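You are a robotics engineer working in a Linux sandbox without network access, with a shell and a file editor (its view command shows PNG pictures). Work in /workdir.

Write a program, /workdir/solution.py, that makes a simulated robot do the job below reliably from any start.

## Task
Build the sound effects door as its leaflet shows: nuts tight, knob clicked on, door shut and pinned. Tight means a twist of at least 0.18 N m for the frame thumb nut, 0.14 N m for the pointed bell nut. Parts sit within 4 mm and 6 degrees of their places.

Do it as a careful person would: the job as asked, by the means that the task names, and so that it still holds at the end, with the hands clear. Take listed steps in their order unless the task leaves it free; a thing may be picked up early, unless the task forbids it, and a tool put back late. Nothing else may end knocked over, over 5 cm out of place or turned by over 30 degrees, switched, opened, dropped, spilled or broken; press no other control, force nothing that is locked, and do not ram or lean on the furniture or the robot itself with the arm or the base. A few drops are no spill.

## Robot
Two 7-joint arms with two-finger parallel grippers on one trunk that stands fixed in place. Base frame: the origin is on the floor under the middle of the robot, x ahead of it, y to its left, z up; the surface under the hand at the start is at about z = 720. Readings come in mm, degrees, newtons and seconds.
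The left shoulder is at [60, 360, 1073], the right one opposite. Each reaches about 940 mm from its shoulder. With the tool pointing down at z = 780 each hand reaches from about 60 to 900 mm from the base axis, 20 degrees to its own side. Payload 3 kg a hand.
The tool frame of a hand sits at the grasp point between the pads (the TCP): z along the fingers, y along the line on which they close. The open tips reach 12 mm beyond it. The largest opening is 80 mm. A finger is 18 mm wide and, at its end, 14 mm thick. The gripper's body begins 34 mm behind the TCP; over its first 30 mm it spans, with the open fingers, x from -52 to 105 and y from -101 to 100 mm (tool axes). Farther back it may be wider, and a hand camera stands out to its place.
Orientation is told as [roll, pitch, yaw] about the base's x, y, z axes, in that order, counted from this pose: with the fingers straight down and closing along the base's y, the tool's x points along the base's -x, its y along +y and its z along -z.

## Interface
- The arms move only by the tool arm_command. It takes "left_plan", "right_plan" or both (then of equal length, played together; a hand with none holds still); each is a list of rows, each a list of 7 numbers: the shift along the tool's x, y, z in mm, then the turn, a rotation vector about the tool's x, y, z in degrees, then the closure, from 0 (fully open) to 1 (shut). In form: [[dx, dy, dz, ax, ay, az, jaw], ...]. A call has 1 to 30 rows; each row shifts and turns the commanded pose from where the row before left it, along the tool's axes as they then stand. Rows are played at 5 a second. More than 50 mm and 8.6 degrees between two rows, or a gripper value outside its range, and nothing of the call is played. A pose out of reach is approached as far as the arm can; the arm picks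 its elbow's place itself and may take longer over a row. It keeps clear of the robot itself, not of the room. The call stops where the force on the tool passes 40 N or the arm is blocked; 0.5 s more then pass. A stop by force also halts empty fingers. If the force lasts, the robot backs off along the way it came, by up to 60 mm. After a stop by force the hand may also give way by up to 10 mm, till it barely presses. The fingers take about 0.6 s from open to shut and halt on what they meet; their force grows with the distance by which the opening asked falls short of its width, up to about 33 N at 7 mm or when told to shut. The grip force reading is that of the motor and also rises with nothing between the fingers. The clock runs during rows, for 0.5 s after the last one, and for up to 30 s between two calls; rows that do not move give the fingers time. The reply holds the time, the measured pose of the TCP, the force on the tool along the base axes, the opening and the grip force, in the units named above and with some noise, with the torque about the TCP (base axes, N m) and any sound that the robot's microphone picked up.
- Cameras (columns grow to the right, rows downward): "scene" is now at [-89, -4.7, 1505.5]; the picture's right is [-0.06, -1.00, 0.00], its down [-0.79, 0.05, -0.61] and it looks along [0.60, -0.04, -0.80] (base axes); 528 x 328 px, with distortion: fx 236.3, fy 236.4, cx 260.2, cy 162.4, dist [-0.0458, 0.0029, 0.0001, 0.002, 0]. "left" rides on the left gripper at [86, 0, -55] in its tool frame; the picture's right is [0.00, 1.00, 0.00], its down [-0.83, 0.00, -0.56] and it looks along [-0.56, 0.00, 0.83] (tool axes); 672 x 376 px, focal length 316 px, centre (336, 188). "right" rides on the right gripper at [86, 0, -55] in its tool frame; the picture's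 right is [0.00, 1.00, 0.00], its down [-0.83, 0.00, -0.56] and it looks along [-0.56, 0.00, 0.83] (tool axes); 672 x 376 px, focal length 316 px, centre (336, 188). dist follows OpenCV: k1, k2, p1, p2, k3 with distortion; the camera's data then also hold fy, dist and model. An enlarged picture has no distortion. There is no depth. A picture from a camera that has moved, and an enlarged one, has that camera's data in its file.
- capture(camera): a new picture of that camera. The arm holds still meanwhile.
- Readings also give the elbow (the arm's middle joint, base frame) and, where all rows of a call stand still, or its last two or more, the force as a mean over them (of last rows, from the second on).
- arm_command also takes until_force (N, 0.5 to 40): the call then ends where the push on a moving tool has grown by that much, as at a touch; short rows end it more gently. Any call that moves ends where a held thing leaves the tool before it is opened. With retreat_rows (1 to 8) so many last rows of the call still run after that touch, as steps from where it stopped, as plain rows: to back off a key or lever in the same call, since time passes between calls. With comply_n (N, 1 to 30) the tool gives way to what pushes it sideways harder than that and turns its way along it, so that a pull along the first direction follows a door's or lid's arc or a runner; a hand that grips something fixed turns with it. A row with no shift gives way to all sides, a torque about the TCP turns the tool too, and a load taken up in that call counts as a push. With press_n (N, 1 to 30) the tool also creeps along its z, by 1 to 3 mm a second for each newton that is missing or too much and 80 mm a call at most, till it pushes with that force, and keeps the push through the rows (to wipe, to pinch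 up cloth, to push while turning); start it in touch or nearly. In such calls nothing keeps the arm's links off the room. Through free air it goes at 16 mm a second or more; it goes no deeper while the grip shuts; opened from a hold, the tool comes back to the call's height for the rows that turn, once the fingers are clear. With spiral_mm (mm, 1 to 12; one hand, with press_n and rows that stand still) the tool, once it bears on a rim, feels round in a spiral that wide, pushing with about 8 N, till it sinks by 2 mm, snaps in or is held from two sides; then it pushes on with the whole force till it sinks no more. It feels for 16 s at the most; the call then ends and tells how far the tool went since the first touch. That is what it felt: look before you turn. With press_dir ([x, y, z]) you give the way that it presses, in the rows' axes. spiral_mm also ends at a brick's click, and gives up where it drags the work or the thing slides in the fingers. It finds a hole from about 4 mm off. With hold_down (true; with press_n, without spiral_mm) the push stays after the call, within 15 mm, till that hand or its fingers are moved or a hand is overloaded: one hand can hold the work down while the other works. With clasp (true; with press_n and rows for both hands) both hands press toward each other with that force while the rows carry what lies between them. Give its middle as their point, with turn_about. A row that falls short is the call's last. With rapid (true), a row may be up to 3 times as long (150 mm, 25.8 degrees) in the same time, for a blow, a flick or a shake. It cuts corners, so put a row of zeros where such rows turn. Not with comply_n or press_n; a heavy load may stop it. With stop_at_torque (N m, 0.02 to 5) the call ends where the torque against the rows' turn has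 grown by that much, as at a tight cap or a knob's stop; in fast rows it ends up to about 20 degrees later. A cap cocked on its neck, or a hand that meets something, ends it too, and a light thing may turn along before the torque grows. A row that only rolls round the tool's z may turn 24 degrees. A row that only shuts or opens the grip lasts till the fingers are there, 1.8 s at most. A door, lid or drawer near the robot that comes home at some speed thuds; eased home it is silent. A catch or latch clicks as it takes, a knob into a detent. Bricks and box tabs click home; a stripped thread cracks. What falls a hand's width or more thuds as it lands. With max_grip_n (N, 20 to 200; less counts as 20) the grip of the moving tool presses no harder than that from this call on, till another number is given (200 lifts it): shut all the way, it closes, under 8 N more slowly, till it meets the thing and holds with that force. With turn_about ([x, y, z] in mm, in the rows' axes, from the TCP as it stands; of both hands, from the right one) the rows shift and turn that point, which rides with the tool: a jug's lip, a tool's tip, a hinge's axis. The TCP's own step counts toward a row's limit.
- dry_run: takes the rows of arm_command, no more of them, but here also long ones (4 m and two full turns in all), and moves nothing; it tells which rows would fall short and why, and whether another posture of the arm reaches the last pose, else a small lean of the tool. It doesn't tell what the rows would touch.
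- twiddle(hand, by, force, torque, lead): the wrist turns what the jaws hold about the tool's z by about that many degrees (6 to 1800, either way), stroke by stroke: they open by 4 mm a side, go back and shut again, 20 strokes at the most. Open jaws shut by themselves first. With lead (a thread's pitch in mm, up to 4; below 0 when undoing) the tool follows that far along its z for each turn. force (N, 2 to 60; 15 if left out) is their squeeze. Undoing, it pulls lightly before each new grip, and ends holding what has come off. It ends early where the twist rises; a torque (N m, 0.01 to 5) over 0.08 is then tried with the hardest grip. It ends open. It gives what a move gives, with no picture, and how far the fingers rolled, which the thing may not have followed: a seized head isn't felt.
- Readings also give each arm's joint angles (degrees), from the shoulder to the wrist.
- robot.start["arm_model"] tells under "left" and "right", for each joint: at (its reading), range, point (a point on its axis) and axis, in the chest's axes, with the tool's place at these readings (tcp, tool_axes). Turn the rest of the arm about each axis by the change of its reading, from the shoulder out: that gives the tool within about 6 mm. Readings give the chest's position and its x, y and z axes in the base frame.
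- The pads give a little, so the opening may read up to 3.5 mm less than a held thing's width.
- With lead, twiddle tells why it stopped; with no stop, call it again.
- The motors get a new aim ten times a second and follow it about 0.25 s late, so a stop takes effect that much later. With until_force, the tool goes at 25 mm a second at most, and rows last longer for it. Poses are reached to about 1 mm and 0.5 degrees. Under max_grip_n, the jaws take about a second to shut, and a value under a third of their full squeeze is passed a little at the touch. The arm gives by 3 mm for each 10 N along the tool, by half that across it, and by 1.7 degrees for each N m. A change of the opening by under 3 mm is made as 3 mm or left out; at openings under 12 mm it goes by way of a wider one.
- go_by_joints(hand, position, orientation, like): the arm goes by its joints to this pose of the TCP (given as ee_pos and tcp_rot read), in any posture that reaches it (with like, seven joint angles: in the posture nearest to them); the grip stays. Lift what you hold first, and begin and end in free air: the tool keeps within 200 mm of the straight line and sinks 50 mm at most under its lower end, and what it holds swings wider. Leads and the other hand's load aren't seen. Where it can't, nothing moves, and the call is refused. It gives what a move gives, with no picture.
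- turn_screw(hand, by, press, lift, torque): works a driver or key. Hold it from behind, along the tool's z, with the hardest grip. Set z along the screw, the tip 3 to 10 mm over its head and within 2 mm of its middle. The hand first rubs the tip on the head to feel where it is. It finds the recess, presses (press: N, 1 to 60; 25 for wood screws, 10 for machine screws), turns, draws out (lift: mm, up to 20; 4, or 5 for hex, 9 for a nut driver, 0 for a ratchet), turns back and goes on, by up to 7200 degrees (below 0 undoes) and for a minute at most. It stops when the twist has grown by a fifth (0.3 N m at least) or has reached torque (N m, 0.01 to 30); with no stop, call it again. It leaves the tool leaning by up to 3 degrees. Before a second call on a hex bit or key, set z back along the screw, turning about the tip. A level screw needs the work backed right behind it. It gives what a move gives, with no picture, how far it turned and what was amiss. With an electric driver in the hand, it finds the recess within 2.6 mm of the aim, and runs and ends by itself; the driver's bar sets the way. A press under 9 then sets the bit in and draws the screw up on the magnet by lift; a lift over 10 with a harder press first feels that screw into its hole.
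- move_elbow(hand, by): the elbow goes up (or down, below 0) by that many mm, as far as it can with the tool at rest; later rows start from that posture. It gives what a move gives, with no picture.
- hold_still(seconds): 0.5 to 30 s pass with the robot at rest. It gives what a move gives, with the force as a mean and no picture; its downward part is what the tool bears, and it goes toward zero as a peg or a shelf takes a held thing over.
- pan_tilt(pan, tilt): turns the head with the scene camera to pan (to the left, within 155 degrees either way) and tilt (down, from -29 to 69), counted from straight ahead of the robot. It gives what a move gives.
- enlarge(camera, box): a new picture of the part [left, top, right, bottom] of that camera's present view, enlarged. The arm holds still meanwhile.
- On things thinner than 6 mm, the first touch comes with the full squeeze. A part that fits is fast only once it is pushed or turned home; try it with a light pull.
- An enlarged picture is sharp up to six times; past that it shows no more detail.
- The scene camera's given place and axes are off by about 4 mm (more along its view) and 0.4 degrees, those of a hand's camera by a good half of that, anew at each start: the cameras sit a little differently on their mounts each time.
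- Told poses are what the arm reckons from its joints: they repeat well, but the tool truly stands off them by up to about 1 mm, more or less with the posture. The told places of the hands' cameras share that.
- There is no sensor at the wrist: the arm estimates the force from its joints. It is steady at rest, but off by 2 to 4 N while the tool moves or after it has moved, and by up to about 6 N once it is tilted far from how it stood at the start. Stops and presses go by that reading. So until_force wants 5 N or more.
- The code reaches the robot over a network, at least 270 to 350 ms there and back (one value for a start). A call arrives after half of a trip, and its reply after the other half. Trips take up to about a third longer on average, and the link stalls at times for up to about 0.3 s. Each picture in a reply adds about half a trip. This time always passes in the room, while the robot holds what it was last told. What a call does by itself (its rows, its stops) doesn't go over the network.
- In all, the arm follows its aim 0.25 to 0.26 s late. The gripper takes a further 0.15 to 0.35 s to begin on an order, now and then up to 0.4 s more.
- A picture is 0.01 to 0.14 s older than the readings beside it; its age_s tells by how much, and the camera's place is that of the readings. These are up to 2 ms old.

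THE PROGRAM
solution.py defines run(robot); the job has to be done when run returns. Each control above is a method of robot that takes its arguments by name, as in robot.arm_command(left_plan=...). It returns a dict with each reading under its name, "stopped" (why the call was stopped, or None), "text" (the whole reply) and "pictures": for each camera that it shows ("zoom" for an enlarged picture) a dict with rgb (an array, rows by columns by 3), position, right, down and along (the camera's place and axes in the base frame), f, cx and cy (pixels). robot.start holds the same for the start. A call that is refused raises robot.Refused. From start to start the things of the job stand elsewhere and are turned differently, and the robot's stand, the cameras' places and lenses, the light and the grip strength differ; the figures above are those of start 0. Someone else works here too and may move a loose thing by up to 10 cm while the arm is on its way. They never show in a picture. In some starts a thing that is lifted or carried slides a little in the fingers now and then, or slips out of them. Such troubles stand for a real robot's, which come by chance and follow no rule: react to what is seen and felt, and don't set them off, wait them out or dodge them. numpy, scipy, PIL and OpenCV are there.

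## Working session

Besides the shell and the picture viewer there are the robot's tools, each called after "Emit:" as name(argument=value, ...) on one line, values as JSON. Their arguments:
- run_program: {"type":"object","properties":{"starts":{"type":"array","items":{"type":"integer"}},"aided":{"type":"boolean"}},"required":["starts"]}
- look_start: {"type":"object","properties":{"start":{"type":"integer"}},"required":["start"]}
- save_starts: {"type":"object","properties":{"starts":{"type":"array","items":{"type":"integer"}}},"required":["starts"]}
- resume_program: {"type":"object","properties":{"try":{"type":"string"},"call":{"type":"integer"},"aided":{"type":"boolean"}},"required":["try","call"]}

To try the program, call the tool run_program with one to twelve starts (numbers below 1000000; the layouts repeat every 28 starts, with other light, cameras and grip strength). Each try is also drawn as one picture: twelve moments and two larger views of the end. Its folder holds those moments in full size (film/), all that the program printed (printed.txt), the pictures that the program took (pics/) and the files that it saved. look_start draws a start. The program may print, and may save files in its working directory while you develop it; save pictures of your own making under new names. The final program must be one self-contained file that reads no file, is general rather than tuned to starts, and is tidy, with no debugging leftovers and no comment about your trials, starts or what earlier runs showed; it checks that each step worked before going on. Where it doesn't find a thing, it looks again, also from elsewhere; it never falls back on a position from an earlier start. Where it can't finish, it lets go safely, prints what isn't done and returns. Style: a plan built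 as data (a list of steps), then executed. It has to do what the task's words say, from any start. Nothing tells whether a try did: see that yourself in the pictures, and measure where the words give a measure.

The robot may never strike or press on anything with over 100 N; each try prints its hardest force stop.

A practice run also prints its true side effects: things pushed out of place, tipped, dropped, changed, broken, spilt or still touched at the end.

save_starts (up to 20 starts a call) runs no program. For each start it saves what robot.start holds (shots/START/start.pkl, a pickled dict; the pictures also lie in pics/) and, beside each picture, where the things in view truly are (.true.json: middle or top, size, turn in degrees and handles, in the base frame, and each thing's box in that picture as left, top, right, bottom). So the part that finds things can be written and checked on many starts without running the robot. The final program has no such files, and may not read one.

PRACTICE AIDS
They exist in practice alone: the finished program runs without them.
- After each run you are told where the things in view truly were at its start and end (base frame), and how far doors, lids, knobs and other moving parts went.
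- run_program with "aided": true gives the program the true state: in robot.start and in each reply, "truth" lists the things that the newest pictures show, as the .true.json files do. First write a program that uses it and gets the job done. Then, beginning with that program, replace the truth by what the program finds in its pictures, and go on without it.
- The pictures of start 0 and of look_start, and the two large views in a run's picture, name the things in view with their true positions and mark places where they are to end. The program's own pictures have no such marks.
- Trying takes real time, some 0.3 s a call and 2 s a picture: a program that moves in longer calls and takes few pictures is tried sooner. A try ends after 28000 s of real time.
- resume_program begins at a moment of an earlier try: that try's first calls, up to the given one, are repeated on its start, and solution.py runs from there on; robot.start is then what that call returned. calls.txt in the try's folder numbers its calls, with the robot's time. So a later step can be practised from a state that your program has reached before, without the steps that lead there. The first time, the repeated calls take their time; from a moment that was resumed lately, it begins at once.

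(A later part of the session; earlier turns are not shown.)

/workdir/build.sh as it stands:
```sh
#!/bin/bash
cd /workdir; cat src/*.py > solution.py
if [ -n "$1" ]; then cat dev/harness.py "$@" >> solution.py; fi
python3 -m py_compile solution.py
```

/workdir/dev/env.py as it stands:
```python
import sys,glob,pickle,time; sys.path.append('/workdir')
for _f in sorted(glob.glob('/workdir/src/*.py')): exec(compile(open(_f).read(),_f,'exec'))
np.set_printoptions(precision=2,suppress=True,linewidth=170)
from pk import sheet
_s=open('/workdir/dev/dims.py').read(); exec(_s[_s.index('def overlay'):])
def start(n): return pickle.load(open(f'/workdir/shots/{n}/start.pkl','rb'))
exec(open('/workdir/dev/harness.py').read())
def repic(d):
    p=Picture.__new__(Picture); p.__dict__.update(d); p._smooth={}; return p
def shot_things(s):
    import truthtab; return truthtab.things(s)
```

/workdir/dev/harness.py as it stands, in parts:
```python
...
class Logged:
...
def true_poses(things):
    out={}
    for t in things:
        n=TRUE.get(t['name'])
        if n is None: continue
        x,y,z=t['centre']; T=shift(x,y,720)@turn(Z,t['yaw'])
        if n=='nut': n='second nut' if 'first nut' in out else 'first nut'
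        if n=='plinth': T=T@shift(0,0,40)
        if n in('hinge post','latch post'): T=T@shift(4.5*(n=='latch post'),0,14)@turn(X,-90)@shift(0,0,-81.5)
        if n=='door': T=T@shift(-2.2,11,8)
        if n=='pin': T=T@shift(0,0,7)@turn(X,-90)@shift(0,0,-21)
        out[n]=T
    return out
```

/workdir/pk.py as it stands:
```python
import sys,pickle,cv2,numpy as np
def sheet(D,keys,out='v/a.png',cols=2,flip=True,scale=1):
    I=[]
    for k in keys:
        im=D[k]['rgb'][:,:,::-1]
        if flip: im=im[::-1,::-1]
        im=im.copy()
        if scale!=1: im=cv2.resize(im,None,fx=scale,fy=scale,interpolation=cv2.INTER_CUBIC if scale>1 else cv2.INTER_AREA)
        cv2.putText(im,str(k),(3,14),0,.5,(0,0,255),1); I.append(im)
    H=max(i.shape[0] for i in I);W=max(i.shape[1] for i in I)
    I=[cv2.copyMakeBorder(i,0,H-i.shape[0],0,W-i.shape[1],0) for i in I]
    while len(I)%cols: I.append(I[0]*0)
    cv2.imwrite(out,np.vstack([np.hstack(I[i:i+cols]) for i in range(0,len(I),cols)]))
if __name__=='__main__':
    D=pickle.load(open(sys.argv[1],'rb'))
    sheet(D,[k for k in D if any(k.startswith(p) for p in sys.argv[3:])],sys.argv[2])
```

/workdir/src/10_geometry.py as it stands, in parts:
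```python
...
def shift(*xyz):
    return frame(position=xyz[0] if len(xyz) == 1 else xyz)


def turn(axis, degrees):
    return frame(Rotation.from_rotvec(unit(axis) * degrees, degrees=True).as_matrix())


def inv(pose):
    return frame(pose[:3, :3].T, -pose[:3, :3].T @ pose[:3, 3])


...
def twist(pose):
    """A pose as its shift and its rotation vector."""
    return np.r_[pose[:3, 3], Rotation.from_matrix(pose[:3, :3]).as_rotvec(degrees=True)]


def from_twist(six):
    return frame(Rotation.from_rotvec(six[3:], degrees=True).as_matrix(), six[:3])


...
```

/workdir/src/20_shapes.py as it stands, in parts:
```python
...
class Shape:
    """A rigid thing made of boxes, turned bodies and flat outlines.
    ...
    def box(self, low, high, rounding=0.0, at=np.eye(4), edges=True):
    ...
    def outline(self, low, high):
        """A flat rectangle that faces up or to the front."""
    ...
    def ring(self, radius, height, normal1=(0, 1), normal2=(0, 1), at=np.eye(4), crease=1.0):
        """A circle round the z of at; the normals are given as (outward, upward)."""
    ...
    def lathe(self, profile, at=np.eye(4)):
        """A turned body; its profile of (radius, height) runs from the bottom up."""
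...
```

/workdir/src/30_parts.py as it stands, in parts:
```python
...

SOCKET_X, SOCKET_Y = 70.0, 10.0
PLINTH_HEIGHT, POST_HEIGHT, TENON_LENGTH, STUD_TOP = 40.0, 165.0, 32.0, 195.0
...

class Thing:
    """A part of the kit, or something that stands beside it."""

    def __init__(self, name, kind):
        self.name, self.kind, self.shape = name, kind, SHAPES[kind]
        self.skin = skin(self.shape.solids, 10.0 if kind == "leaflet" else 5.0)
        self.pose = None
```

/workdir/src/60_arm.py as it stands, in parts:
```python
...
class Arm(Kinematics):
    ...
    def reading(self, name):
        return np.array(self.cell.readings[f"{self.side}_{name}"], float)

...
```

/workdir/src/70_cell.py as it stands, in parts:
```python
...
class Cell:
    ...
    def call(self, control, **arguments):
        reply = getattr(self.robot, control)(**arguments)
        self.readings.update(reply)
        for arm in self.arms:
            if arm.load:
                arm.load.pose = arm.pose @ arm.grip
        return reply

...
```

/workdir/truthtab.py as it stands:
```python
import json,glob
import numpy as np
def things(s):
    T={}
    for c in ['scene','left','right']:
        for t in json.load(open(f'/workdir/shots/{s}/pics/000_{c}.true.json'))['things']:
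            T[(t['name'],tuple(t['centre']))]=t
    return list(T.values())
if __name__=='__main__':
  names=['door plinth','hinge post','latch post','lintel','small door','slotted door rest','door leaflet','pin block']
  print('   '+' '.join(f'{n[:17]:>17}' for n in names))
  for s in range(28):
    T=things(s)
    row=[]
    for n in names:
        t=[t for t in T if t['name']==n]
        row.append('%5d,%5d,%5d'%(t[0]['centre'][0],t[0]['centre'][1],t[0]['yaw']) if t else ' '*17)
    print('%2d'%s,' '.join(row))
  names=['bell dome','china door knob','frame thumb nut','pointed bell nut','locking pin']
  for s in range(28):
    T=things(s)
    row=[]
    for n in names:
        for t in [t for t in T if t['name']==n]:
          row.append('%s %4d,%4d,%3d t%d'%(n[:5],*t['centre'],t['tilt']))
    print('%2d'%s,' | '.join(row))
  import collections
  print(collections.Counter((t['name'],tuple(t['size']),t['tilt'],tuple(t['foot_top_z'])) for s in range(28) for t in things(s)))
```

View /workdir/v/a.png

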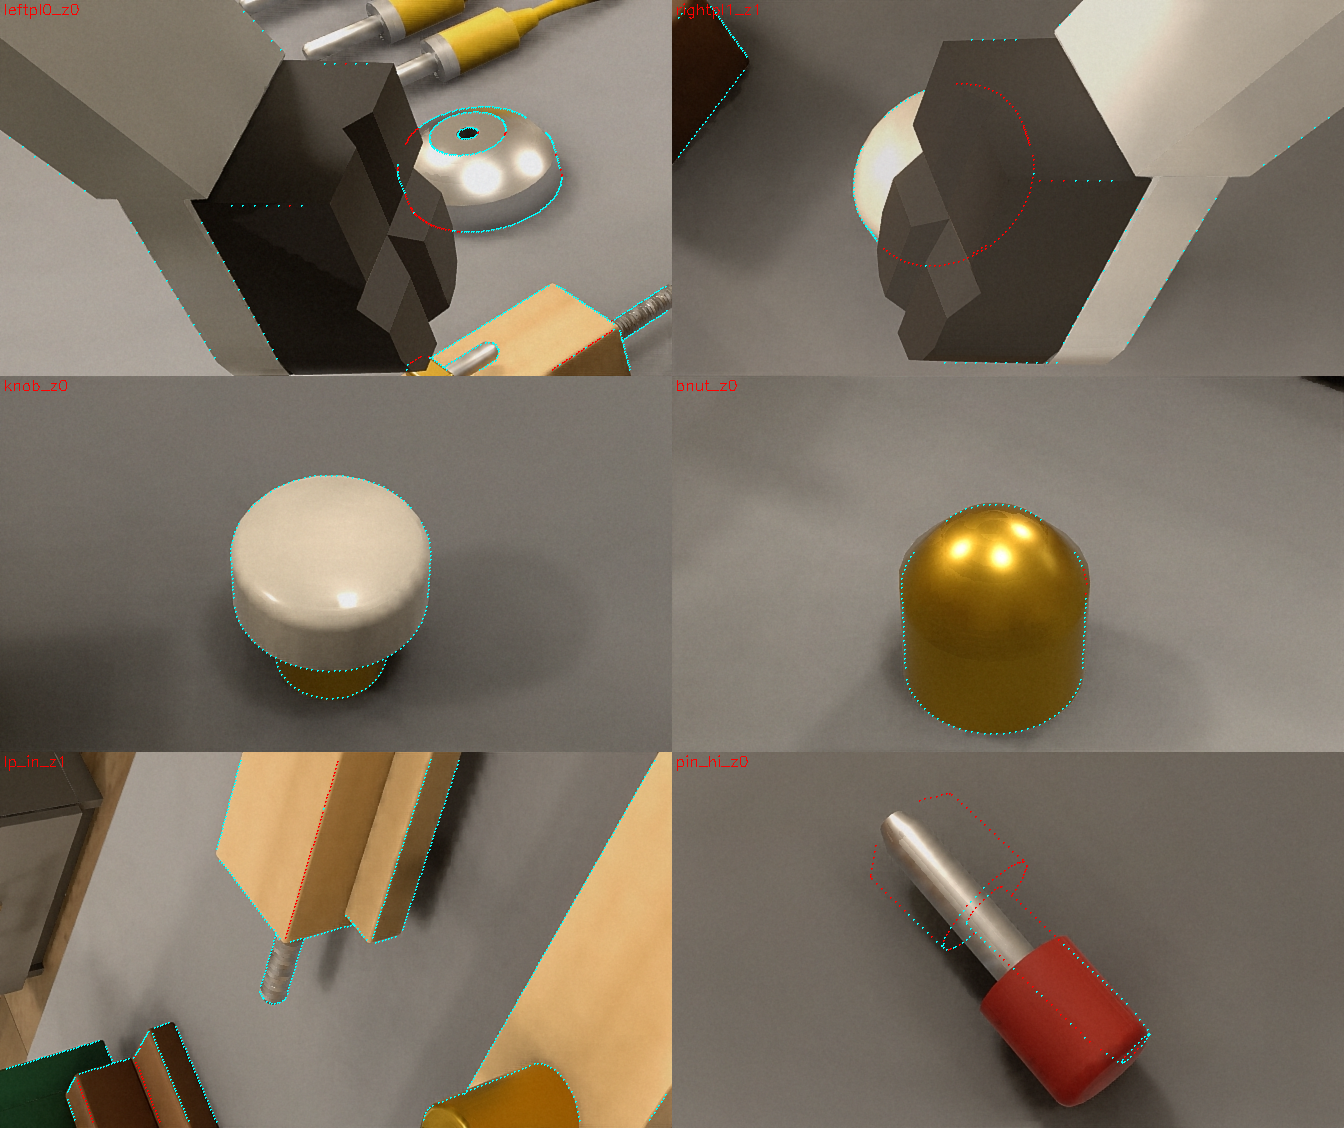

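View /workdir/start0/pics/000_scene.png

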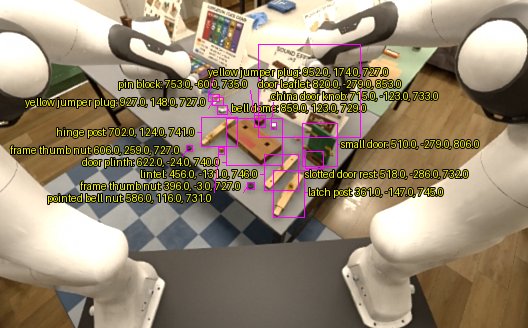

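```bash
cd /workdir && sed -i "s/if n=='pin': T=T@shift(0,0,7)@turn(X,-90)@shift(0,0,-21)/if n=='pin': T=T@shift(0,0,7)@turn(X,90)@shift(0,0,-21)/" dev/harness.py && sed -i "s/ks=\['leftpl0_z0'.*/ks=[k for k in views if k.startswith(('pin','knob_lo','bnut_lo','nut_lo','dome_lo')) and '_z' in k]/" /tmp/m5.py && cp /tmp/m5.py dev/m5.py && python3 dev/m5.py 2>&1 | grep -v "^\(left\|right\)pl" | tail -50; python3 -c "
import truthtab
for t in truthtab.things(0): print(t)" | head -30
```

```text
[ 85.63   0.   -54.55 -26.71 -26.71  87.09]
[0.9  0.96 0.87 0.98 0.89 0.97 0.94 0.88 0.86 0.87 0.98 0.88 0.99]
sx=70.20  sy=10.36  sw=9.92  matx=45.18  mat0=-52.14  mat1=-21.93  tw=9.92  tl=32.09  bw=14.06  bl=165.30  stud=195.31  sr=2.91  hp0=6.80  hp1=22.91  hpx0=-7.00  hpx1=12.89  hpt=1.35  hx=6.02  hy=-22.54  hbw=5.81  hb0=17.04  hb1=23.76  hby=-27.41  pr=2.51  p0=43.99  hd=94.34  p1=133.32  lp0=74.29  lp1=96.11  lpx0=-12.98  lpx1=6.81  ex=-3.97  ey=-27.92  er=7.73  eh=4.69  e0=88.08  e1=96.18  stx=-23.12  sty=-0.83  st0=3.79  st1=161.42  lw=13.99  lh=17.73  lhr=3.78  plr=6.79  plh=39.37  lst=52.99  dw=52.63  dt=5.97  kx=-63.29  ky=-14.56  kr=6.20  kh=3.41  k0=20.15  k1=31.10  dex=66.38  dey=-19.95  der=7.80  deh=4.61  de0=94.49  de1=101.50  rx=30.80  rz=58.15  rr=11.02  rt=2.84  spl=-17.14  spr=2.77  s0=20.94  s1=31.78  sxe=-19.20  hs0=92.00  hs1=103.47  hsx=26.74  sty1=6.97  pl0=-38.00(±2.0)  ry=6.86  ry1=16.60  rh=23.64  rb0=7.19  pt=8.01  nb=7.70  nz=4.17  nr=12.96  nh=15.07  nhr=3.06  br=10.70  bz=14.25  br1=6.83(±0.2)  bz1=20.37(±0.3)  br2=2.42(±0.8)  bz2=22.93(±0.4)  mr=25.07  mz=9.21  mr1=21.08  mz1=14.84  mr2=16.70(±1.8)  mz2=15.54(±1.0)  mr3=11.93  mz3=18.52  mh=3.10  qs=7.93  qz=12.00(±2.0)  qr0=10.00(±2.0)  qz1=13.72  qr=13.44  qz2=22.45(±0.2)  qr2=13.01  qz3=23.64  qr3=8.19(±0.6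)  qz4=26.45(±0.2)  ir=2.76  ir0=1.37  iz=26.10  ih=6.63  iz1=40.48  ir1=5.35  iz2=42.04  bs=3.30  f1=-5.66  f2=-5.53  f3=9.77  f3b=9.78  f4=14.69  f4b=14.58  f5=11.58  f6=16.07  f6b=24.34(±0.3)  f7=7.97  f7b=17.12(±0.6)
[0.89 0.96 0.95 0.98 0.92 0.94 0.97 0.97 0.96 0.9  0.94 0.92 0.99]
left [-1.32  2.87 -2.44 -0.07 -0.03 -0.04] [0.03 0.03 0.04 0.01 0.01 0.01] [ 0.27  0.09  0.97  0.   -0.   -0.  ]
right [ 0.84  0.71  0.06  0.17 -0.12  0.13] [0.03 0.02 0.04 0.01 0.01 0.01] [ 0.59 -1.14  0.91  0.   -0.   -0.  ]
nut_lo    [-0.56  0.88 -0.34] [0.04 0.01 0.08]
dome_lo   [0.19 0.36 0.29] [-0.   -0.05  0.06]
hp_lo     [-0.32  1.15 -0.46] [-0.    0.16  0.01]
leaf      [ 0.41 -0.17  0.27] [-0.01 -0.02  0.02]
door_l    [-0.65 -0.84 -0.06] [-0.02  0.01  0.06]
pin_hi    [ 0.15 -0.25 -0.34] [-0.02 -0.01  0.01]
door_r    [ 0.2  -0.29  0.24] [-0.05 -0.01 -0.03]
door_b    [ 0.34 -0.44 -0.24] [ 0.01 -0.02 -0.  ]
lp_in     [-0.31 -0.24 -0.04] [-0.01  0.03  0.02]
li_lo     [-0.61 -0.07 -0.09] [ 0.   -0.01 -0.03]
hp_top    [ 0.65  0.65 -0.34] [ 0.03 -0.01 -0.04]
hp_side   [ 0.01  0.8  -0.35] [0.   0.15 0.02]
pl_top    [ 0.3   0.31 -0.01] [-0.02 -0.01 -0.08]
pl_obl    [-0.02 -0.06  0.27] [-0.05 -0.02  0.03]
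bnut      [-0.42  0.21  0.18] [ 0.02 -0.07  0.01]
dome      [0.74 0.52 0.11] [ 0.01 -0.02  0.  ]
knob      [ 0.37 -0.4   0.03] [-0.01 -0.04 -0.  ]
pin       [-0.21 -0.78  0.05] [-0.   -0.01  0.03]
block     [ 0.25 -0.2  -0.07] [-0.02 -0.02  0.  ]
door_f    [-0.43 -1.47  0.18] [-0.01 -0.04  0.03]
door_t    [-0.25 -0.84  0.04] [ 0.   -0.08 -0.08]
lp_top    [-0.38 -0.19  0.03] [ 0.   -0.   -0.02]
lp_side   [-0.47 -0.51  0.32] [ 0.   -0.02  0.  ]
lp_end    [-0.46 -0.26  0.17] [-0.02  0.01 -0.01]
li_top    [-0.44 -0.12 -0.13] [ 0.   -0.01 -0.01]
li_side   [-0.33 -0.04  0.05] [ 0.01  0.   -0.01]
plinth [-0.28 -0.15 -0.13 -0.06  0.02 -0.27]
hinge post [-1.12 -0.03 -1.   -0.03  0.5   0.02]
latch post [ 0.32 -0.14 -1.13 -0.01  0.44 -0.  ]
lintel [-0.12 -0.21  0.19 -0.02  0.03 -0.35]
door [ 0.62 -0.58  0.04 -0.09 -0.03  0.33]
door rest [ 0.98 -0.06  0.16  0.01 -0.    0.36]
first nut [-0.68  0.67  0.02 -0.   -0.    0.  ]
second nut [ 0.04  0.55  0.01 -0.   -0.   -0.  ]
bell nut [-0.77 -0.36 -0.05 -0.    0.    0.  ]
dome [-0.67  0.83 -0.14  0.    0.    0.  ]
knob [ 0.24 -0.24 -0.09  0.   -0.   -0.  ]
pin [-0.54 -0.14  0.12  0.17  0.5  -0.  ]
pin block [-0.18  0.   -0.17  0.    0.    0.03]
{'name': 'door plinth', 'centre': [622.0, -24.0, 740.0], 'size': [230.0, 125.0, 40.0], 'yaw': -140.0, 'tilt': 0, 'foot_top_z': [720.0, 760.0], 'box': [472, 0, 672, 215]}
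{'name': 'hinge post', 'centre': [702.0, 124.0, 741.0], 'size': [28.0, 42.0, 227.0], 'yaw': -131.0, 'tilt': 90, 'foot_top_z': [720.0, 761.0], 'box': [574, 148, 672, 225]}
{'name': 'latch post', 'centre': [361.0, -147.0, 745.0], 'size': [37.0, 50.0, 227.0], 'yaw': -125.0, 'tilt': 90, 'foot_top_z': [720.0, 770.0]}
{'name': 'small door', 'centre': [510.0, -279.0, 806.0], 'size': [144.0, 157.0, 34.0], 'yaw': -141.0, 'tilt': 90, 'foot_top_z': [728.0, 885.0], 'box': [308, 0, 426, 111]}
{'name': 'lintel', 'centre': [456.0, -131.0, 746.0], 'size': [196.0, 28.0, 53.0], 'yaw': -43.0, 'tilt': 0, 'foot_top_z': [720.0, 773.0], 'box': [421, 0, 475, 32]}
{'name': 'bell dome', 'centre': [859.0, 123.0, 729.0], 'size': [50.0, 50.0, 18.0], 'yaw': -77.0, 'tilt': 0, 'foot_top_z': [720.0, 738.0], 'box': [580, 242, 619, 269]}
{'name': 'locking pin', 'centre': [634.0, -214.0, 727.0], 'size': [14.0, 14.0, 42.0], 'yaw': -21.0, 'tilt': 90, 'foot_top_z': [720.0, 734.0], 'box': [384, 110, 419, 129]}
{'name': 'china door knob', 'centre': [715.0, -123.0, 733.0], 'size': [27.0, 27.0, 27.0], 'yaw': -101.0, 'tilt': 0, 'foot_top_z': [720.0, 747.0], 'box': [455, 171, 479, 195]}
{'name': 'frame thumb nut', 'centre': [606.0, 259.0, 727.0], 'size': [26.0, 25.0, 15.0], 'yaw': -39.0, 'tilt': 0, 'foot_top_z': [720.0, 735.0]}
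{'name': 'frame thumb nut', 'centre': [396.0, -3.0, 727.0], 'size': [26.0, 25.0, 15.0], 'yaw': 85.0, 'tilt': 0, 'foot_top_z': [720.0, 735.0]}
{'name': 'pointed bell nut', 'centre': [586.0, 116.0, 731.0], 'size': [22.0, 22.0, 23.0], 'yaw': -70.0, 'tilt': 0, 'foot_top_z': [720.0, 743.0]}
{'name': 'slotted door rest', 'centre': [518.0, -286.0, 732.0], 'size': [80.0, 60.0, 24.0], 'yaw': -141.0, 'tilt': 0, 'foot_top_z': [720.0, 744.0], 'box': [296, 0, 391, 62]}
{'name': 'door leaflet', 'centre': [820.0, -279.0, 853.0], 'size': [420.0, 193.0, 265.0], 'yaw': -129.0, 'tilt': 0, 'foot_top_z': [720.0, 985.0], 'box': [111, 105, 484, 376]}
{'name': 'pin block', 'centre': [753.0, -60.0, 735.0], 'size': [36.0, 36.0, 30.0], 'yaw': -135.0, 'tilt': 0, 'foot_top_z': [720.0, 750.0], 'box': [484, 185, 529, 227]}
{'name': 'yellow jumper plug', 'centre': [927.0, 148.0, 727.0], 'size': [13.0, 13.0, 71.0], 'yaw': -135.0, 'tilt': 90, 'foot_top_z': [720.0, 733.0], 'box': [573, 273, 619, 296]}
{'name': 'yellow jumper plug', 'centre': [952.0, 174.0, 727.0], 'size': [13.0, 13.0, 71.0], 'yaw': -135.0, 'tilt': 90, 'foot_top_z': [720.0, 733.0], 'box': [581, 283, 626, 305]}
```

```bash
cd /workdir && python3 - <<'E'
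import pickle
D=pickle.load(open('runs/007_start0/survey.pkl','rb'));print(list(D))
D0=pickle.load(open('runs/005_start0/survey0.pkl','rb'));print(list(D0))
E
ls runs/*/ | head -60; ls v
```

```text
['leftpl0', 'leftpl0_z0', 'leftpl0_z1', 'leftpl1', 'leftpl1_z0', 'leftpl1_z1', 'leftpl2', 'leftpl3', 'leftpl4', 'leftpl5', 'leftpl6', 'leftpl7', 'nut_lo', 'nut_lo_z0', 'dome_lo', 'dome_lo_z0', 'hp_lo', 'hp_lo_z0', 'hp_lo_z1', 'leaf', 'door_l', 'door_l_z0', 'door_l_z1', 'door_l_z2', 'rightpl0', 'rightpl0_z0', 'rightpl0_z1', 'rightpl1', 'rightpl1_z0', 'rightpl1_z1', 'rightpl2', 'rightpl3', 'rightpl4', 'rightpl5', 'rightpl6', 'rightpl7', 'pin_hi', 'pin_hi_z0', 'door_r', 'door_r_z0', 'door_r_z1', 'door_r_z2', 'door_b', 'door_b_z0', 'lp_in', 'lp_in_z0', 'lp_in_z1', 'li_lo', 'li_lo_z0']
['hp_top', 'hp_top_z0', 'hp_top_z1', 'hp_top_z2', 'hp_side', 'hp_side_z0', 'hp_side_z1', 'hp_side_z2', 'pl_top', 'pl_top_z0', 'pl_top_z1', 'pl_obl', 'pl_obl_z0', 'pl_obl_z1', 'nut', 'nut_z0', 'bnut', 'bnut_z0', 'dome', 'dome_z0', 'knob', 'knob_z0', 'pin', 'pin_z0', 'block', 'block_z0', 'door_f', 'door_f_z0', 'door_f_z1', 'door_f_z2', 'door_t', 'door_t_z0', 'door_t_z1', 'lp_top', 'lp_top_z0', 'lp_top_z1', 'lp_top_z2', 'lp_side', 'lp_side_z0', 'lp_side_z1', 'lp_side_z2', 'lp_end', 'lp_end_z0', 'lp_end_z1', 'li_top', 'li_top_z0', 'li_top_z1', 'li_top_z2', 'li_side', 'li_side_z0']
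runs/003_start0/:
calls.txt
film
film.png
pics
printed.txt
solution.py

runs/004_start0/:
calls.txt
film
film.png
pics
printed.txt
solution.py

runs/005_start0/:
calls.txt
film
film.png
pics
printed.txt
solution.py
survey0.pkl

runs/006_start0/:
calls.txt
film
film.png
hand.pkl
pics
printed.txt
solution.py

runs/007_start0/:
calls.txt
film
film.png
pics
printed.txt
solution.py
survey.pkl
a.png
b.png
sc0.png
sc12.png
sc18.png
sc24.png
sc6.png
```

```bash
cd /workdir && python3 - <<'E'
import pickle
from pk import sheet
D=pickle.load(open('runs/007_start0/survey.pkl','rb'))
sheet(D,['leaf','door_r','door_r_z0','door_r_z1','door_l_z0','hp_lo_z0'])
E
```

```text
(no output)
```

View /workdir/v/a.png

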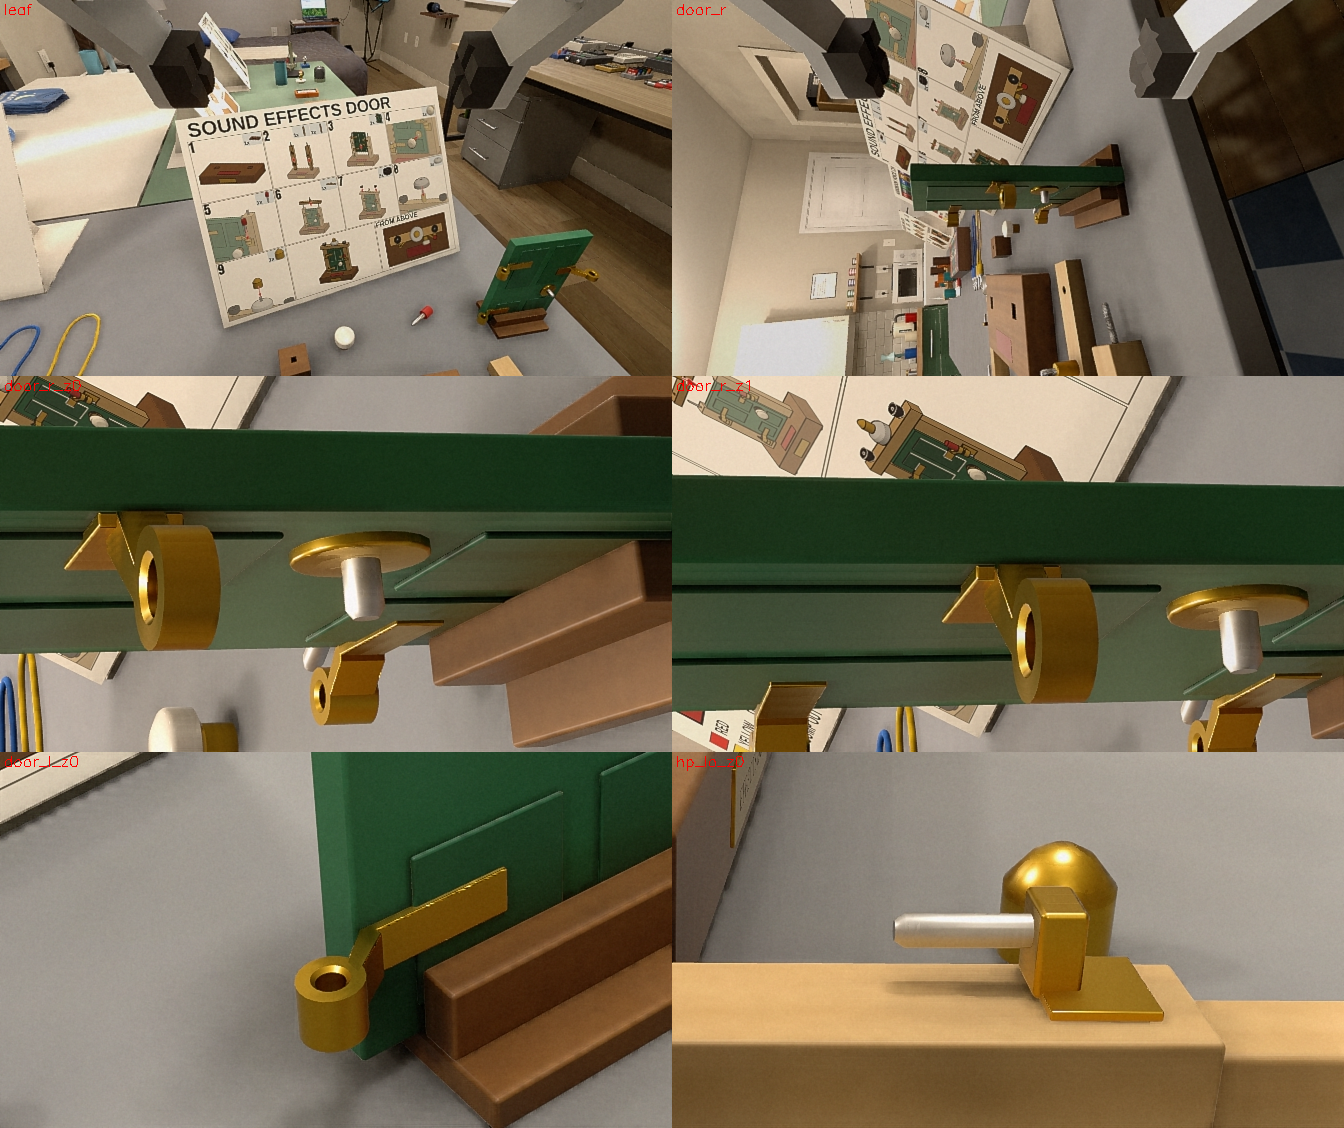

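```bash
cd /workdir && python3 - <<'E'
s=open('src/30_parts.py').read()
a=s.index('SOCKET_X'); b=s.index('class Thing')
new='''SOCKET_X, SOCKET_Y = 70.0, 10.2
PLINTH_HEIGHT, POST_HEIGHT, TENON_LENGTH, STUD_TOP = 40.0, 165.2, 32.0, 195.2
PINTLE = np.array([6.0, -22.5, 23.8])
KNUCKLE = np.array([-63.3, -14.55, 20.15])
HINGE_SPACING = 94.35
LATCH_EYE = np.array([-4.0, -27.9, 96.15])
HASP_EYE = np.array([66.35, -19.95, 101.5])
SPINDLE = shift(30.8, -7.85, 58.15) @ turn(X, 90)
DOOR_HEIGHT, LINTEL_HEIGHT, PILLAR_TOP, BELL_STUD_TOP = 157.0, 17.8, 39.3, 53.0
PIN_SHANK, PIN_LENGTH = 26.1, 42.0


def plinth_shape():
    shape = Shape().box((-115, -62.5, -38), (115, 62.5, 0), 1.0).outline((-45.2, -52.1, 0.5), (45.2, -21.9, 0.5))
    for x in (-SOCKET_X, SOCKET_X):
        shape.outline((x - 10, SOCKET_Y - 10, 0), (x + 10, SOCKET_Y + 10, 0))
    return shape


def post_shape():
    shape = Shape().box((-14, -14, 0), (14, 14, POST_HEIGHT), 1.0)
    shape.box((-9.9, -9.9, -TENON_LENGTH), (9.9, 9.9, 1), 1.0)
    return shape.lathe([(2.9, POST_HEIGHT), (2.9, STUD_TOP - 1.5), (1.7, STUD_TOP)])


def hinge_post_shape():
    shape = post_shape()
    for low, tip in ((0, 20.2), (HINGE_SPACING, 15.2)):
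        at = shift(PINTLE + low * Z)
        shape.box((-13, 7.15, -17), (6.9, 8.5, -0.9), at=at).box((-5.8, -4.9, -6.75), (5.8, 8.5, 0), 0.5, at)
        shape.lathe([(2.5, 0), (2.5, tip - 2), (1.3, tip)], at)
    return shape


def latch_post_shape():
    shape = post_shape().box((-23.1, -0.8, 3.8), (-13, 7, 161.4), 0.7).box((-13, -15, 74.3), (6.8, -14, 96.1))
    at = shift(LATCH_EYE)
    return shape.lathe([(7.75, -8.1), (7.75, 0)], at).ring(4.7, 0, at=at)


def door_shape():
    shape = Shape().box((-52.6, -6, 0), (52.6, 6, DOOR_HEIGHT), 0.7)
    for low in (0, HINGE_SPACING):
        at = shift(KNUCKLE + low * Z)
        shape.lathe([(6.2, 0), (6.2, 11)], at).ring(3.4, 11, at=at).box((13.3, 6.55, 0.8), (44.1, 9, 11.6), at=at)
    at = shift(HASP_EYE)
    shape.lathe([(7.8, -7), (7.8, 0)], at).ring(4.6, 0, at=at).box((26.7, -8, 92), (52, -5, 103.5))
    return shape.lathe([(11, -2.8), (11, 0)], SPINDLE).lathe([(2.75, 0), (2.75, 8.3), (1.75, 9.3)], SPINDLE)


def lintel_shape():
    shape = Shape().box((-98, -14, 0), (98, 14, LINTEL_HEIGHT))
    for x in (-SOCKET_X, SOCKET_X):
        shape.ring(3.8, LINTEL_HEIGHT, at=shift(x, 0, 0))
    shape.lathe([(6.8, LINTEL_HEIGHT), (6.8, PILLAR_TOP - 1), (5.8, PILLAR_TOP)])
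    return shape.lathe([(3, PILLAR_TOP), (3, BELL_STUD_TOP - 1.5), (2, BELL_STUD_TOP)]).ring(2, BELL_STUD_TOP)


def rest_shape():
    shape = Shape().box((-40, -30, 0), (40, 30, 7.2), 0.7)
    return shape.box((-40, -16.6, 7), (40, -6.85, 23.6), 0.7).box((-40, 6.85, 7), (40, 16.6, 23.6), 0.7)


def leaflet_shape():
    shape = Shape().box((-210, 0, 0), (210, 2, 290), at=shift(0, -96.5, 0) @ turn(X, -24))
    return shape.box((-210, -96, 0), (210, 96, 3), edges=False)


SHAPES = {
    "plinth": plinth_shape(),
    "hinge post": hinge_post_shape(),
    "latch post": latch_post_shape(),
    "door": door_shape(),
    "lintel": lintel_shape(),
    "thumb nut": Shape().lathe([(7.7, 0), (7.7, 4.2)]).lathe([(12.9, 4.2), (12.9, 15)]).ring(3.05, 15),
    "bell nut": Shape().lathe([(10.75, 0), (10.75, 14.3), (6.9, 20.3), (2.5, 22.9), (0.5, 23)]),
    "dome": Shape().lathe([(25, 0), (25, 9.2), (21.1, 14.8), (11.9, 18.4)]).ring(11.9, 18.4).ring(3.1, 18.4),
    "knob": Shape().lathe([(7.9, 0), (7.9, 12)]).lathe([(10, 12), (13.45, 13.7), (13.45, 22.5), (12.9, 23.8),
                                                        (8.2, 26.5)]),
    "pin": Shape().lathe([(1.4, 0), (2.8, 4), (2.8, PIN_SHANK)]).lathe([(6.7, PIN_SHANK), (6.7, 40.5),
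                                                                        (5.4, PIN_LENGTH)]),
    "door rest": rest_shape(),
    "pin block": Shape().box((-18, -18, 0), (18, 18, 30), 1.0).outline((-3.3, -3.3, 30), (3.3, 3.3, 30)),
    "leaflet": leaflet_shape(),
}


'''
open('src/30_parts.py','w').write(s[:a]+new+s[b:])
E
cat > dev/e6.py <<'E'
def run(robot):
    robot=Logged(robot); c=Cell(robot); L,R=c.arms
    for n,T in true_poses(robot.start['truth']).items(): c.things[n].pose=T
    arm=L
    def raw(rows,**kw):
        return c.call('arm_command',left_plan=[list(map(float,r))+[0.0] for r in rows],**kw)
    P0=arm.pose; cmd=P0.copy()
    def step(six,rest=0,label=''):
        nonlocal cmd
        t=c.readings['clock']; raw([six]+[[0]*6]*rest); cmd=cmd@from_twist(np.array(six,float))
        print(label,np.array(six),rest,'pos',twist(inv(P0)@arm.pose),'err',twist(inv(cmd)@arm.pose),'F',arm.reading('ft_force'),'dt %.2f'%(c.readings['clock']-t))
    step([0]*6); step([0]*6,3)
    for ax in range(3):
        e=np.eye(6)[ax]
        for d in (10,.3,.3,.3,-.3,-.3,-.3,-.3,-.3,-.3,1,1,-2,-6):
            step(list(e*d))
        step([0]*6,5,'wait')
    for ax in (3,4,5):
        e=np.eye(6)[ax]
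        for d in (2,.2,.2,-.2,-.2,-.2,-.2,-1.6):
            step(list(e*d))
    step([0,0,20,0,0,0],0); step([0]*6,0); step([0]*6,0);step([0,0,20,0,0,0],3); step([0]*6,0)
    r=c.call('hold_still',seconds=3); print(twist(inv(cmd)@arm.pose)); print(r['text'])
E
./build.sh dev/e6.py
```

```text
(no output)
```

Emit:
run_program(starts=[0], aided=true)

```text
start 0: the program ran to its end; ended at 88 s after 77 calls; force stops 0; side effects: none; picture: runs/008_start0/film.png
truly, at the start (base frame, mm): door plinth middle [622.0, -24.0, 740.0], turned -140.0 degrees; hinge post middle [702.0, 124.0, 741.0], turned -131.0 degrees; latch post middle [361.0, -147.0, 745.0], turned -125.0 degrees; small door middle [510.0, -279.0, 806.0], turned -141.0 degrees; lintel middle [456.0, -131.0, 746.0], turned -43.0 degrees; bell dome middle [859.0, 123.0, 729.0], turned -77.0 degrees; locking pin middle [634.0, -214.0, 727.0], turned -21.0 degrees; china door knob middle [715.0, -123.0, 733.0], turned -101.0 degrees; frame thumb nut middle [606.0, 259.0, 727.0], turned -39.0 degrees; frame thumb nut middle [396.0, -3.0, 727.0], turned 85.0 degrees; pointed bell nut middle [586.0, 116.0, 731.0], turned -70.0 degrees; slotted door rest middle [518.0, -286.0, 732.0], turned -141.0 degrees; door leaflet middle [820.0, -279.0, 853.0], turned -129.0 degrees; pin block middle [753.0, -60.0, 735.0], turned -135.0 degrees; yellow jumper plug middle [927.0, 148.0, 727.0], turned -135.0 degrees; yellow jumper plug middle [952.0, 174.0, 727.0], turned -135.0 degrees
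truly, at the end (base frame, mm): door plinth middle [622.0, -24.0, 740.0], turned -140.0 degrees; hinge post middle [702.0, 124.0, 741.0], turned -131.0 degrees; latch post middle [361.0, -147.0, 745.0], turned -125.0 degrees; small door middle [510.0, -279.0, 806.0], turned -141.0 degrees; lintel middle [456.0, -131.0, 746.0], turned -43.0 degrees; bell dome middle [859.0, 123.0, 729.0], turned -77.0 degrees; locking pin middle [634.0, -214.0, 727.0], turned -21.0 degrees; china door knob middle [715.0, -123.0, 733.0], turned -101.0 degrees; frame thumb nut middle [606.0, 259.0, 727.0], turned -39.0 degrees; frame thumb nut middle [396.0, -3.0, 727.0], turned 85.0 degrees; pointed bell nut middle [586.0, 116.0, 731.0], turned -70.0 degrees; slotted door rest middle [518.0, -286.0, 732.0], turned -141.0 degrees; door leaflet middle [820.0, -279.0, 853.0], turned -129.0 degrees; pin block middle [753.0, -60.0, 735.0], turned -135.0 degrees; yellow jumper plug middle [927.0, 148.0, 727.0], turned -135.0 degrees; yellow jumper plug middle [952.0, 174.0, 727.0], turned -135.0 degrees
0.1   0.3 ] F [ 1.2 -0.1 -1.1] dt 1.10
 [0.  0.  0.  0.  0.  0.2] 0 pos [ 3.49  2.91  2.91 -0.01  0.1   2.2 ] err [ 0.38 -0.21 -0.19 -0.    0.1  -0.  ] F [ 1.3 -0.4 -1.4] dt 1.10
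 [0.  0.  0.  0.  0.  0.2] 0 pos [ 3.49  2.91  2.91 -0.01  0.1   2.2 ] err [ 0.38 -0.21 -0.19 -0.    0.1  -0.2 ] F [ 1.2 -0.2 -1.3] dt 1.00
 [-0.  -0.  -0.  -0.  -0.  -0.2] 0 pos [ 3.49  2.91  2.91 -0.01  0.1   2.2 ] err [ 0.38 -0.21 -0.19 -0.    0.1  -0.  ] F [ 1.4 -0.3 -1.3] dt 1.00
 [-0.  -0.  -0.  -0.  -0.  -0.2] 0 pos [ 3.49  2.91  2.91 -0.01  0.1   2.2 ] err [ 0.38 -0.21 -0.19 -0.    0.1   0.2 ] F [ 1.4 -0.3 -1.3] dt 1.10
 [-0.  -0.  -0.  -0.  -0.  -0.2] 0 pos [ 3.49  2.91  2.91 -0.    0.1   1.7 ] err [ 0.38 -0.21 -0.19 -0.    0.1  -0.1 ] F [ 1.5 -0.2 -1.7] dt 1.00
 [-0.  -0.  -0.  -0.  -0.  -0.2] 0 pos [ 3.49  2.91  2.91 -0.    0.1   1.7 ] err [ 0.38 -0.2  -0.19 -0.    0.1   0.1 ] F [ 1.7 -0.3 -1.7] dt 1.10
 [-0.  -0.  -0.  -0.  -0.  -1.6] 0 pos [ 3.49  2.91  2.91 -0.    0.1   0.2 ] err [ 0.39 -0.19 -0.19 -0.    0.1   0.2 ] F [ 1.  -0.1 -1.4] dt 1.00
 [ 0  0 20  0  0  0] 0 pos [ 3.16  2.51 23.21 -0.    0.1   0.2 ] err [ 0.06 -0.59  0.11 -0.    0.1   0.2 ] F [ 0.6  1.4 -0.3] dt 1.10
 [0 0 0 0 0 0] 0 pos [ 3.36  2.51 23.11 -0.    0.1   0.2 ] err [ 0.26 -0.59  0.01 -0.    0.1   0.2 ] F [ 0.7  1.4 -0.6] dt 1.10
 [0 0 0 0 0 0] 0 pos [ 3.36  2.51 23.11 -0.    0.1   0.2 ] err [ 0.26 -0.59  0.01 -0.    0.1   0.2 ] F [ 0.8  1.5 -0.6] dt 1.00
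 [ 0  0 20  0  0  0] 3 pos [ 3.62  3.81 43.01 -0.    0.1   0.2 ] err [ 0.52  0.71 -0.09 -0.    0.1   0.2 ] F [0.4 0.4 0.3] dt 1.70
 [0 0 0 0 0 0] 0 pos [ 3.52  3.71 42.91 -0.    0.1   0.2 ] err [ 0.42  0.61 -0.19 -0.    0.1   0.2 ] F [0.6 0.3 0.2] dt 1.00
[ 0.42  0.71 -0.19 -0.    0.1   0.2 ]
clock: 87.8
left_ee_pos: [594.8, 252.7, 930.8]
left_tcp_rot: [0.0, 0.2, -0.1]
left_ft_force: [0.6, 0.3, 0.1]
left_mean force: [0.61, 0.3, 0.13]
left_ft_torque: [-0.11, -0.06, 0.0]
left_grip_width: 80.0
left_grip_force: 0.1
left_joint angles: [6.3, 10.8, 5.1, 127.3, -1.3, 42.2, 12.2]
left_elbow: [198.0, 337.0, 1368.0]
right_ee_pos: [574.9, -292.3, 1025.1]
right_tcp_rot: [0.0, 0.0, 0.0]
right_ft_force: [-0.2, -0.8, 0.5]
right_mean force: [-0.15, -0.79, 0.5]
right_ft_torque: [0.2, -0.08, 0.02]
right_grip_width: 80.0
right_grip_force: 0.0
right_joint angles: [4.7, -1.9, 2.7, 127.9, 0.1, 53.9, 7.4]
right_elbow: [132.0, -350.0, 1392.0]
chest position: [-0.2, 0.1, 1073.0]
chest axes: [[1.0, 0.0, 0.0], [0.0, 1.0, 0.0], [0.0, 0.0, 1.0]]
head pan, tilt: [-3.5, 52.7]
```

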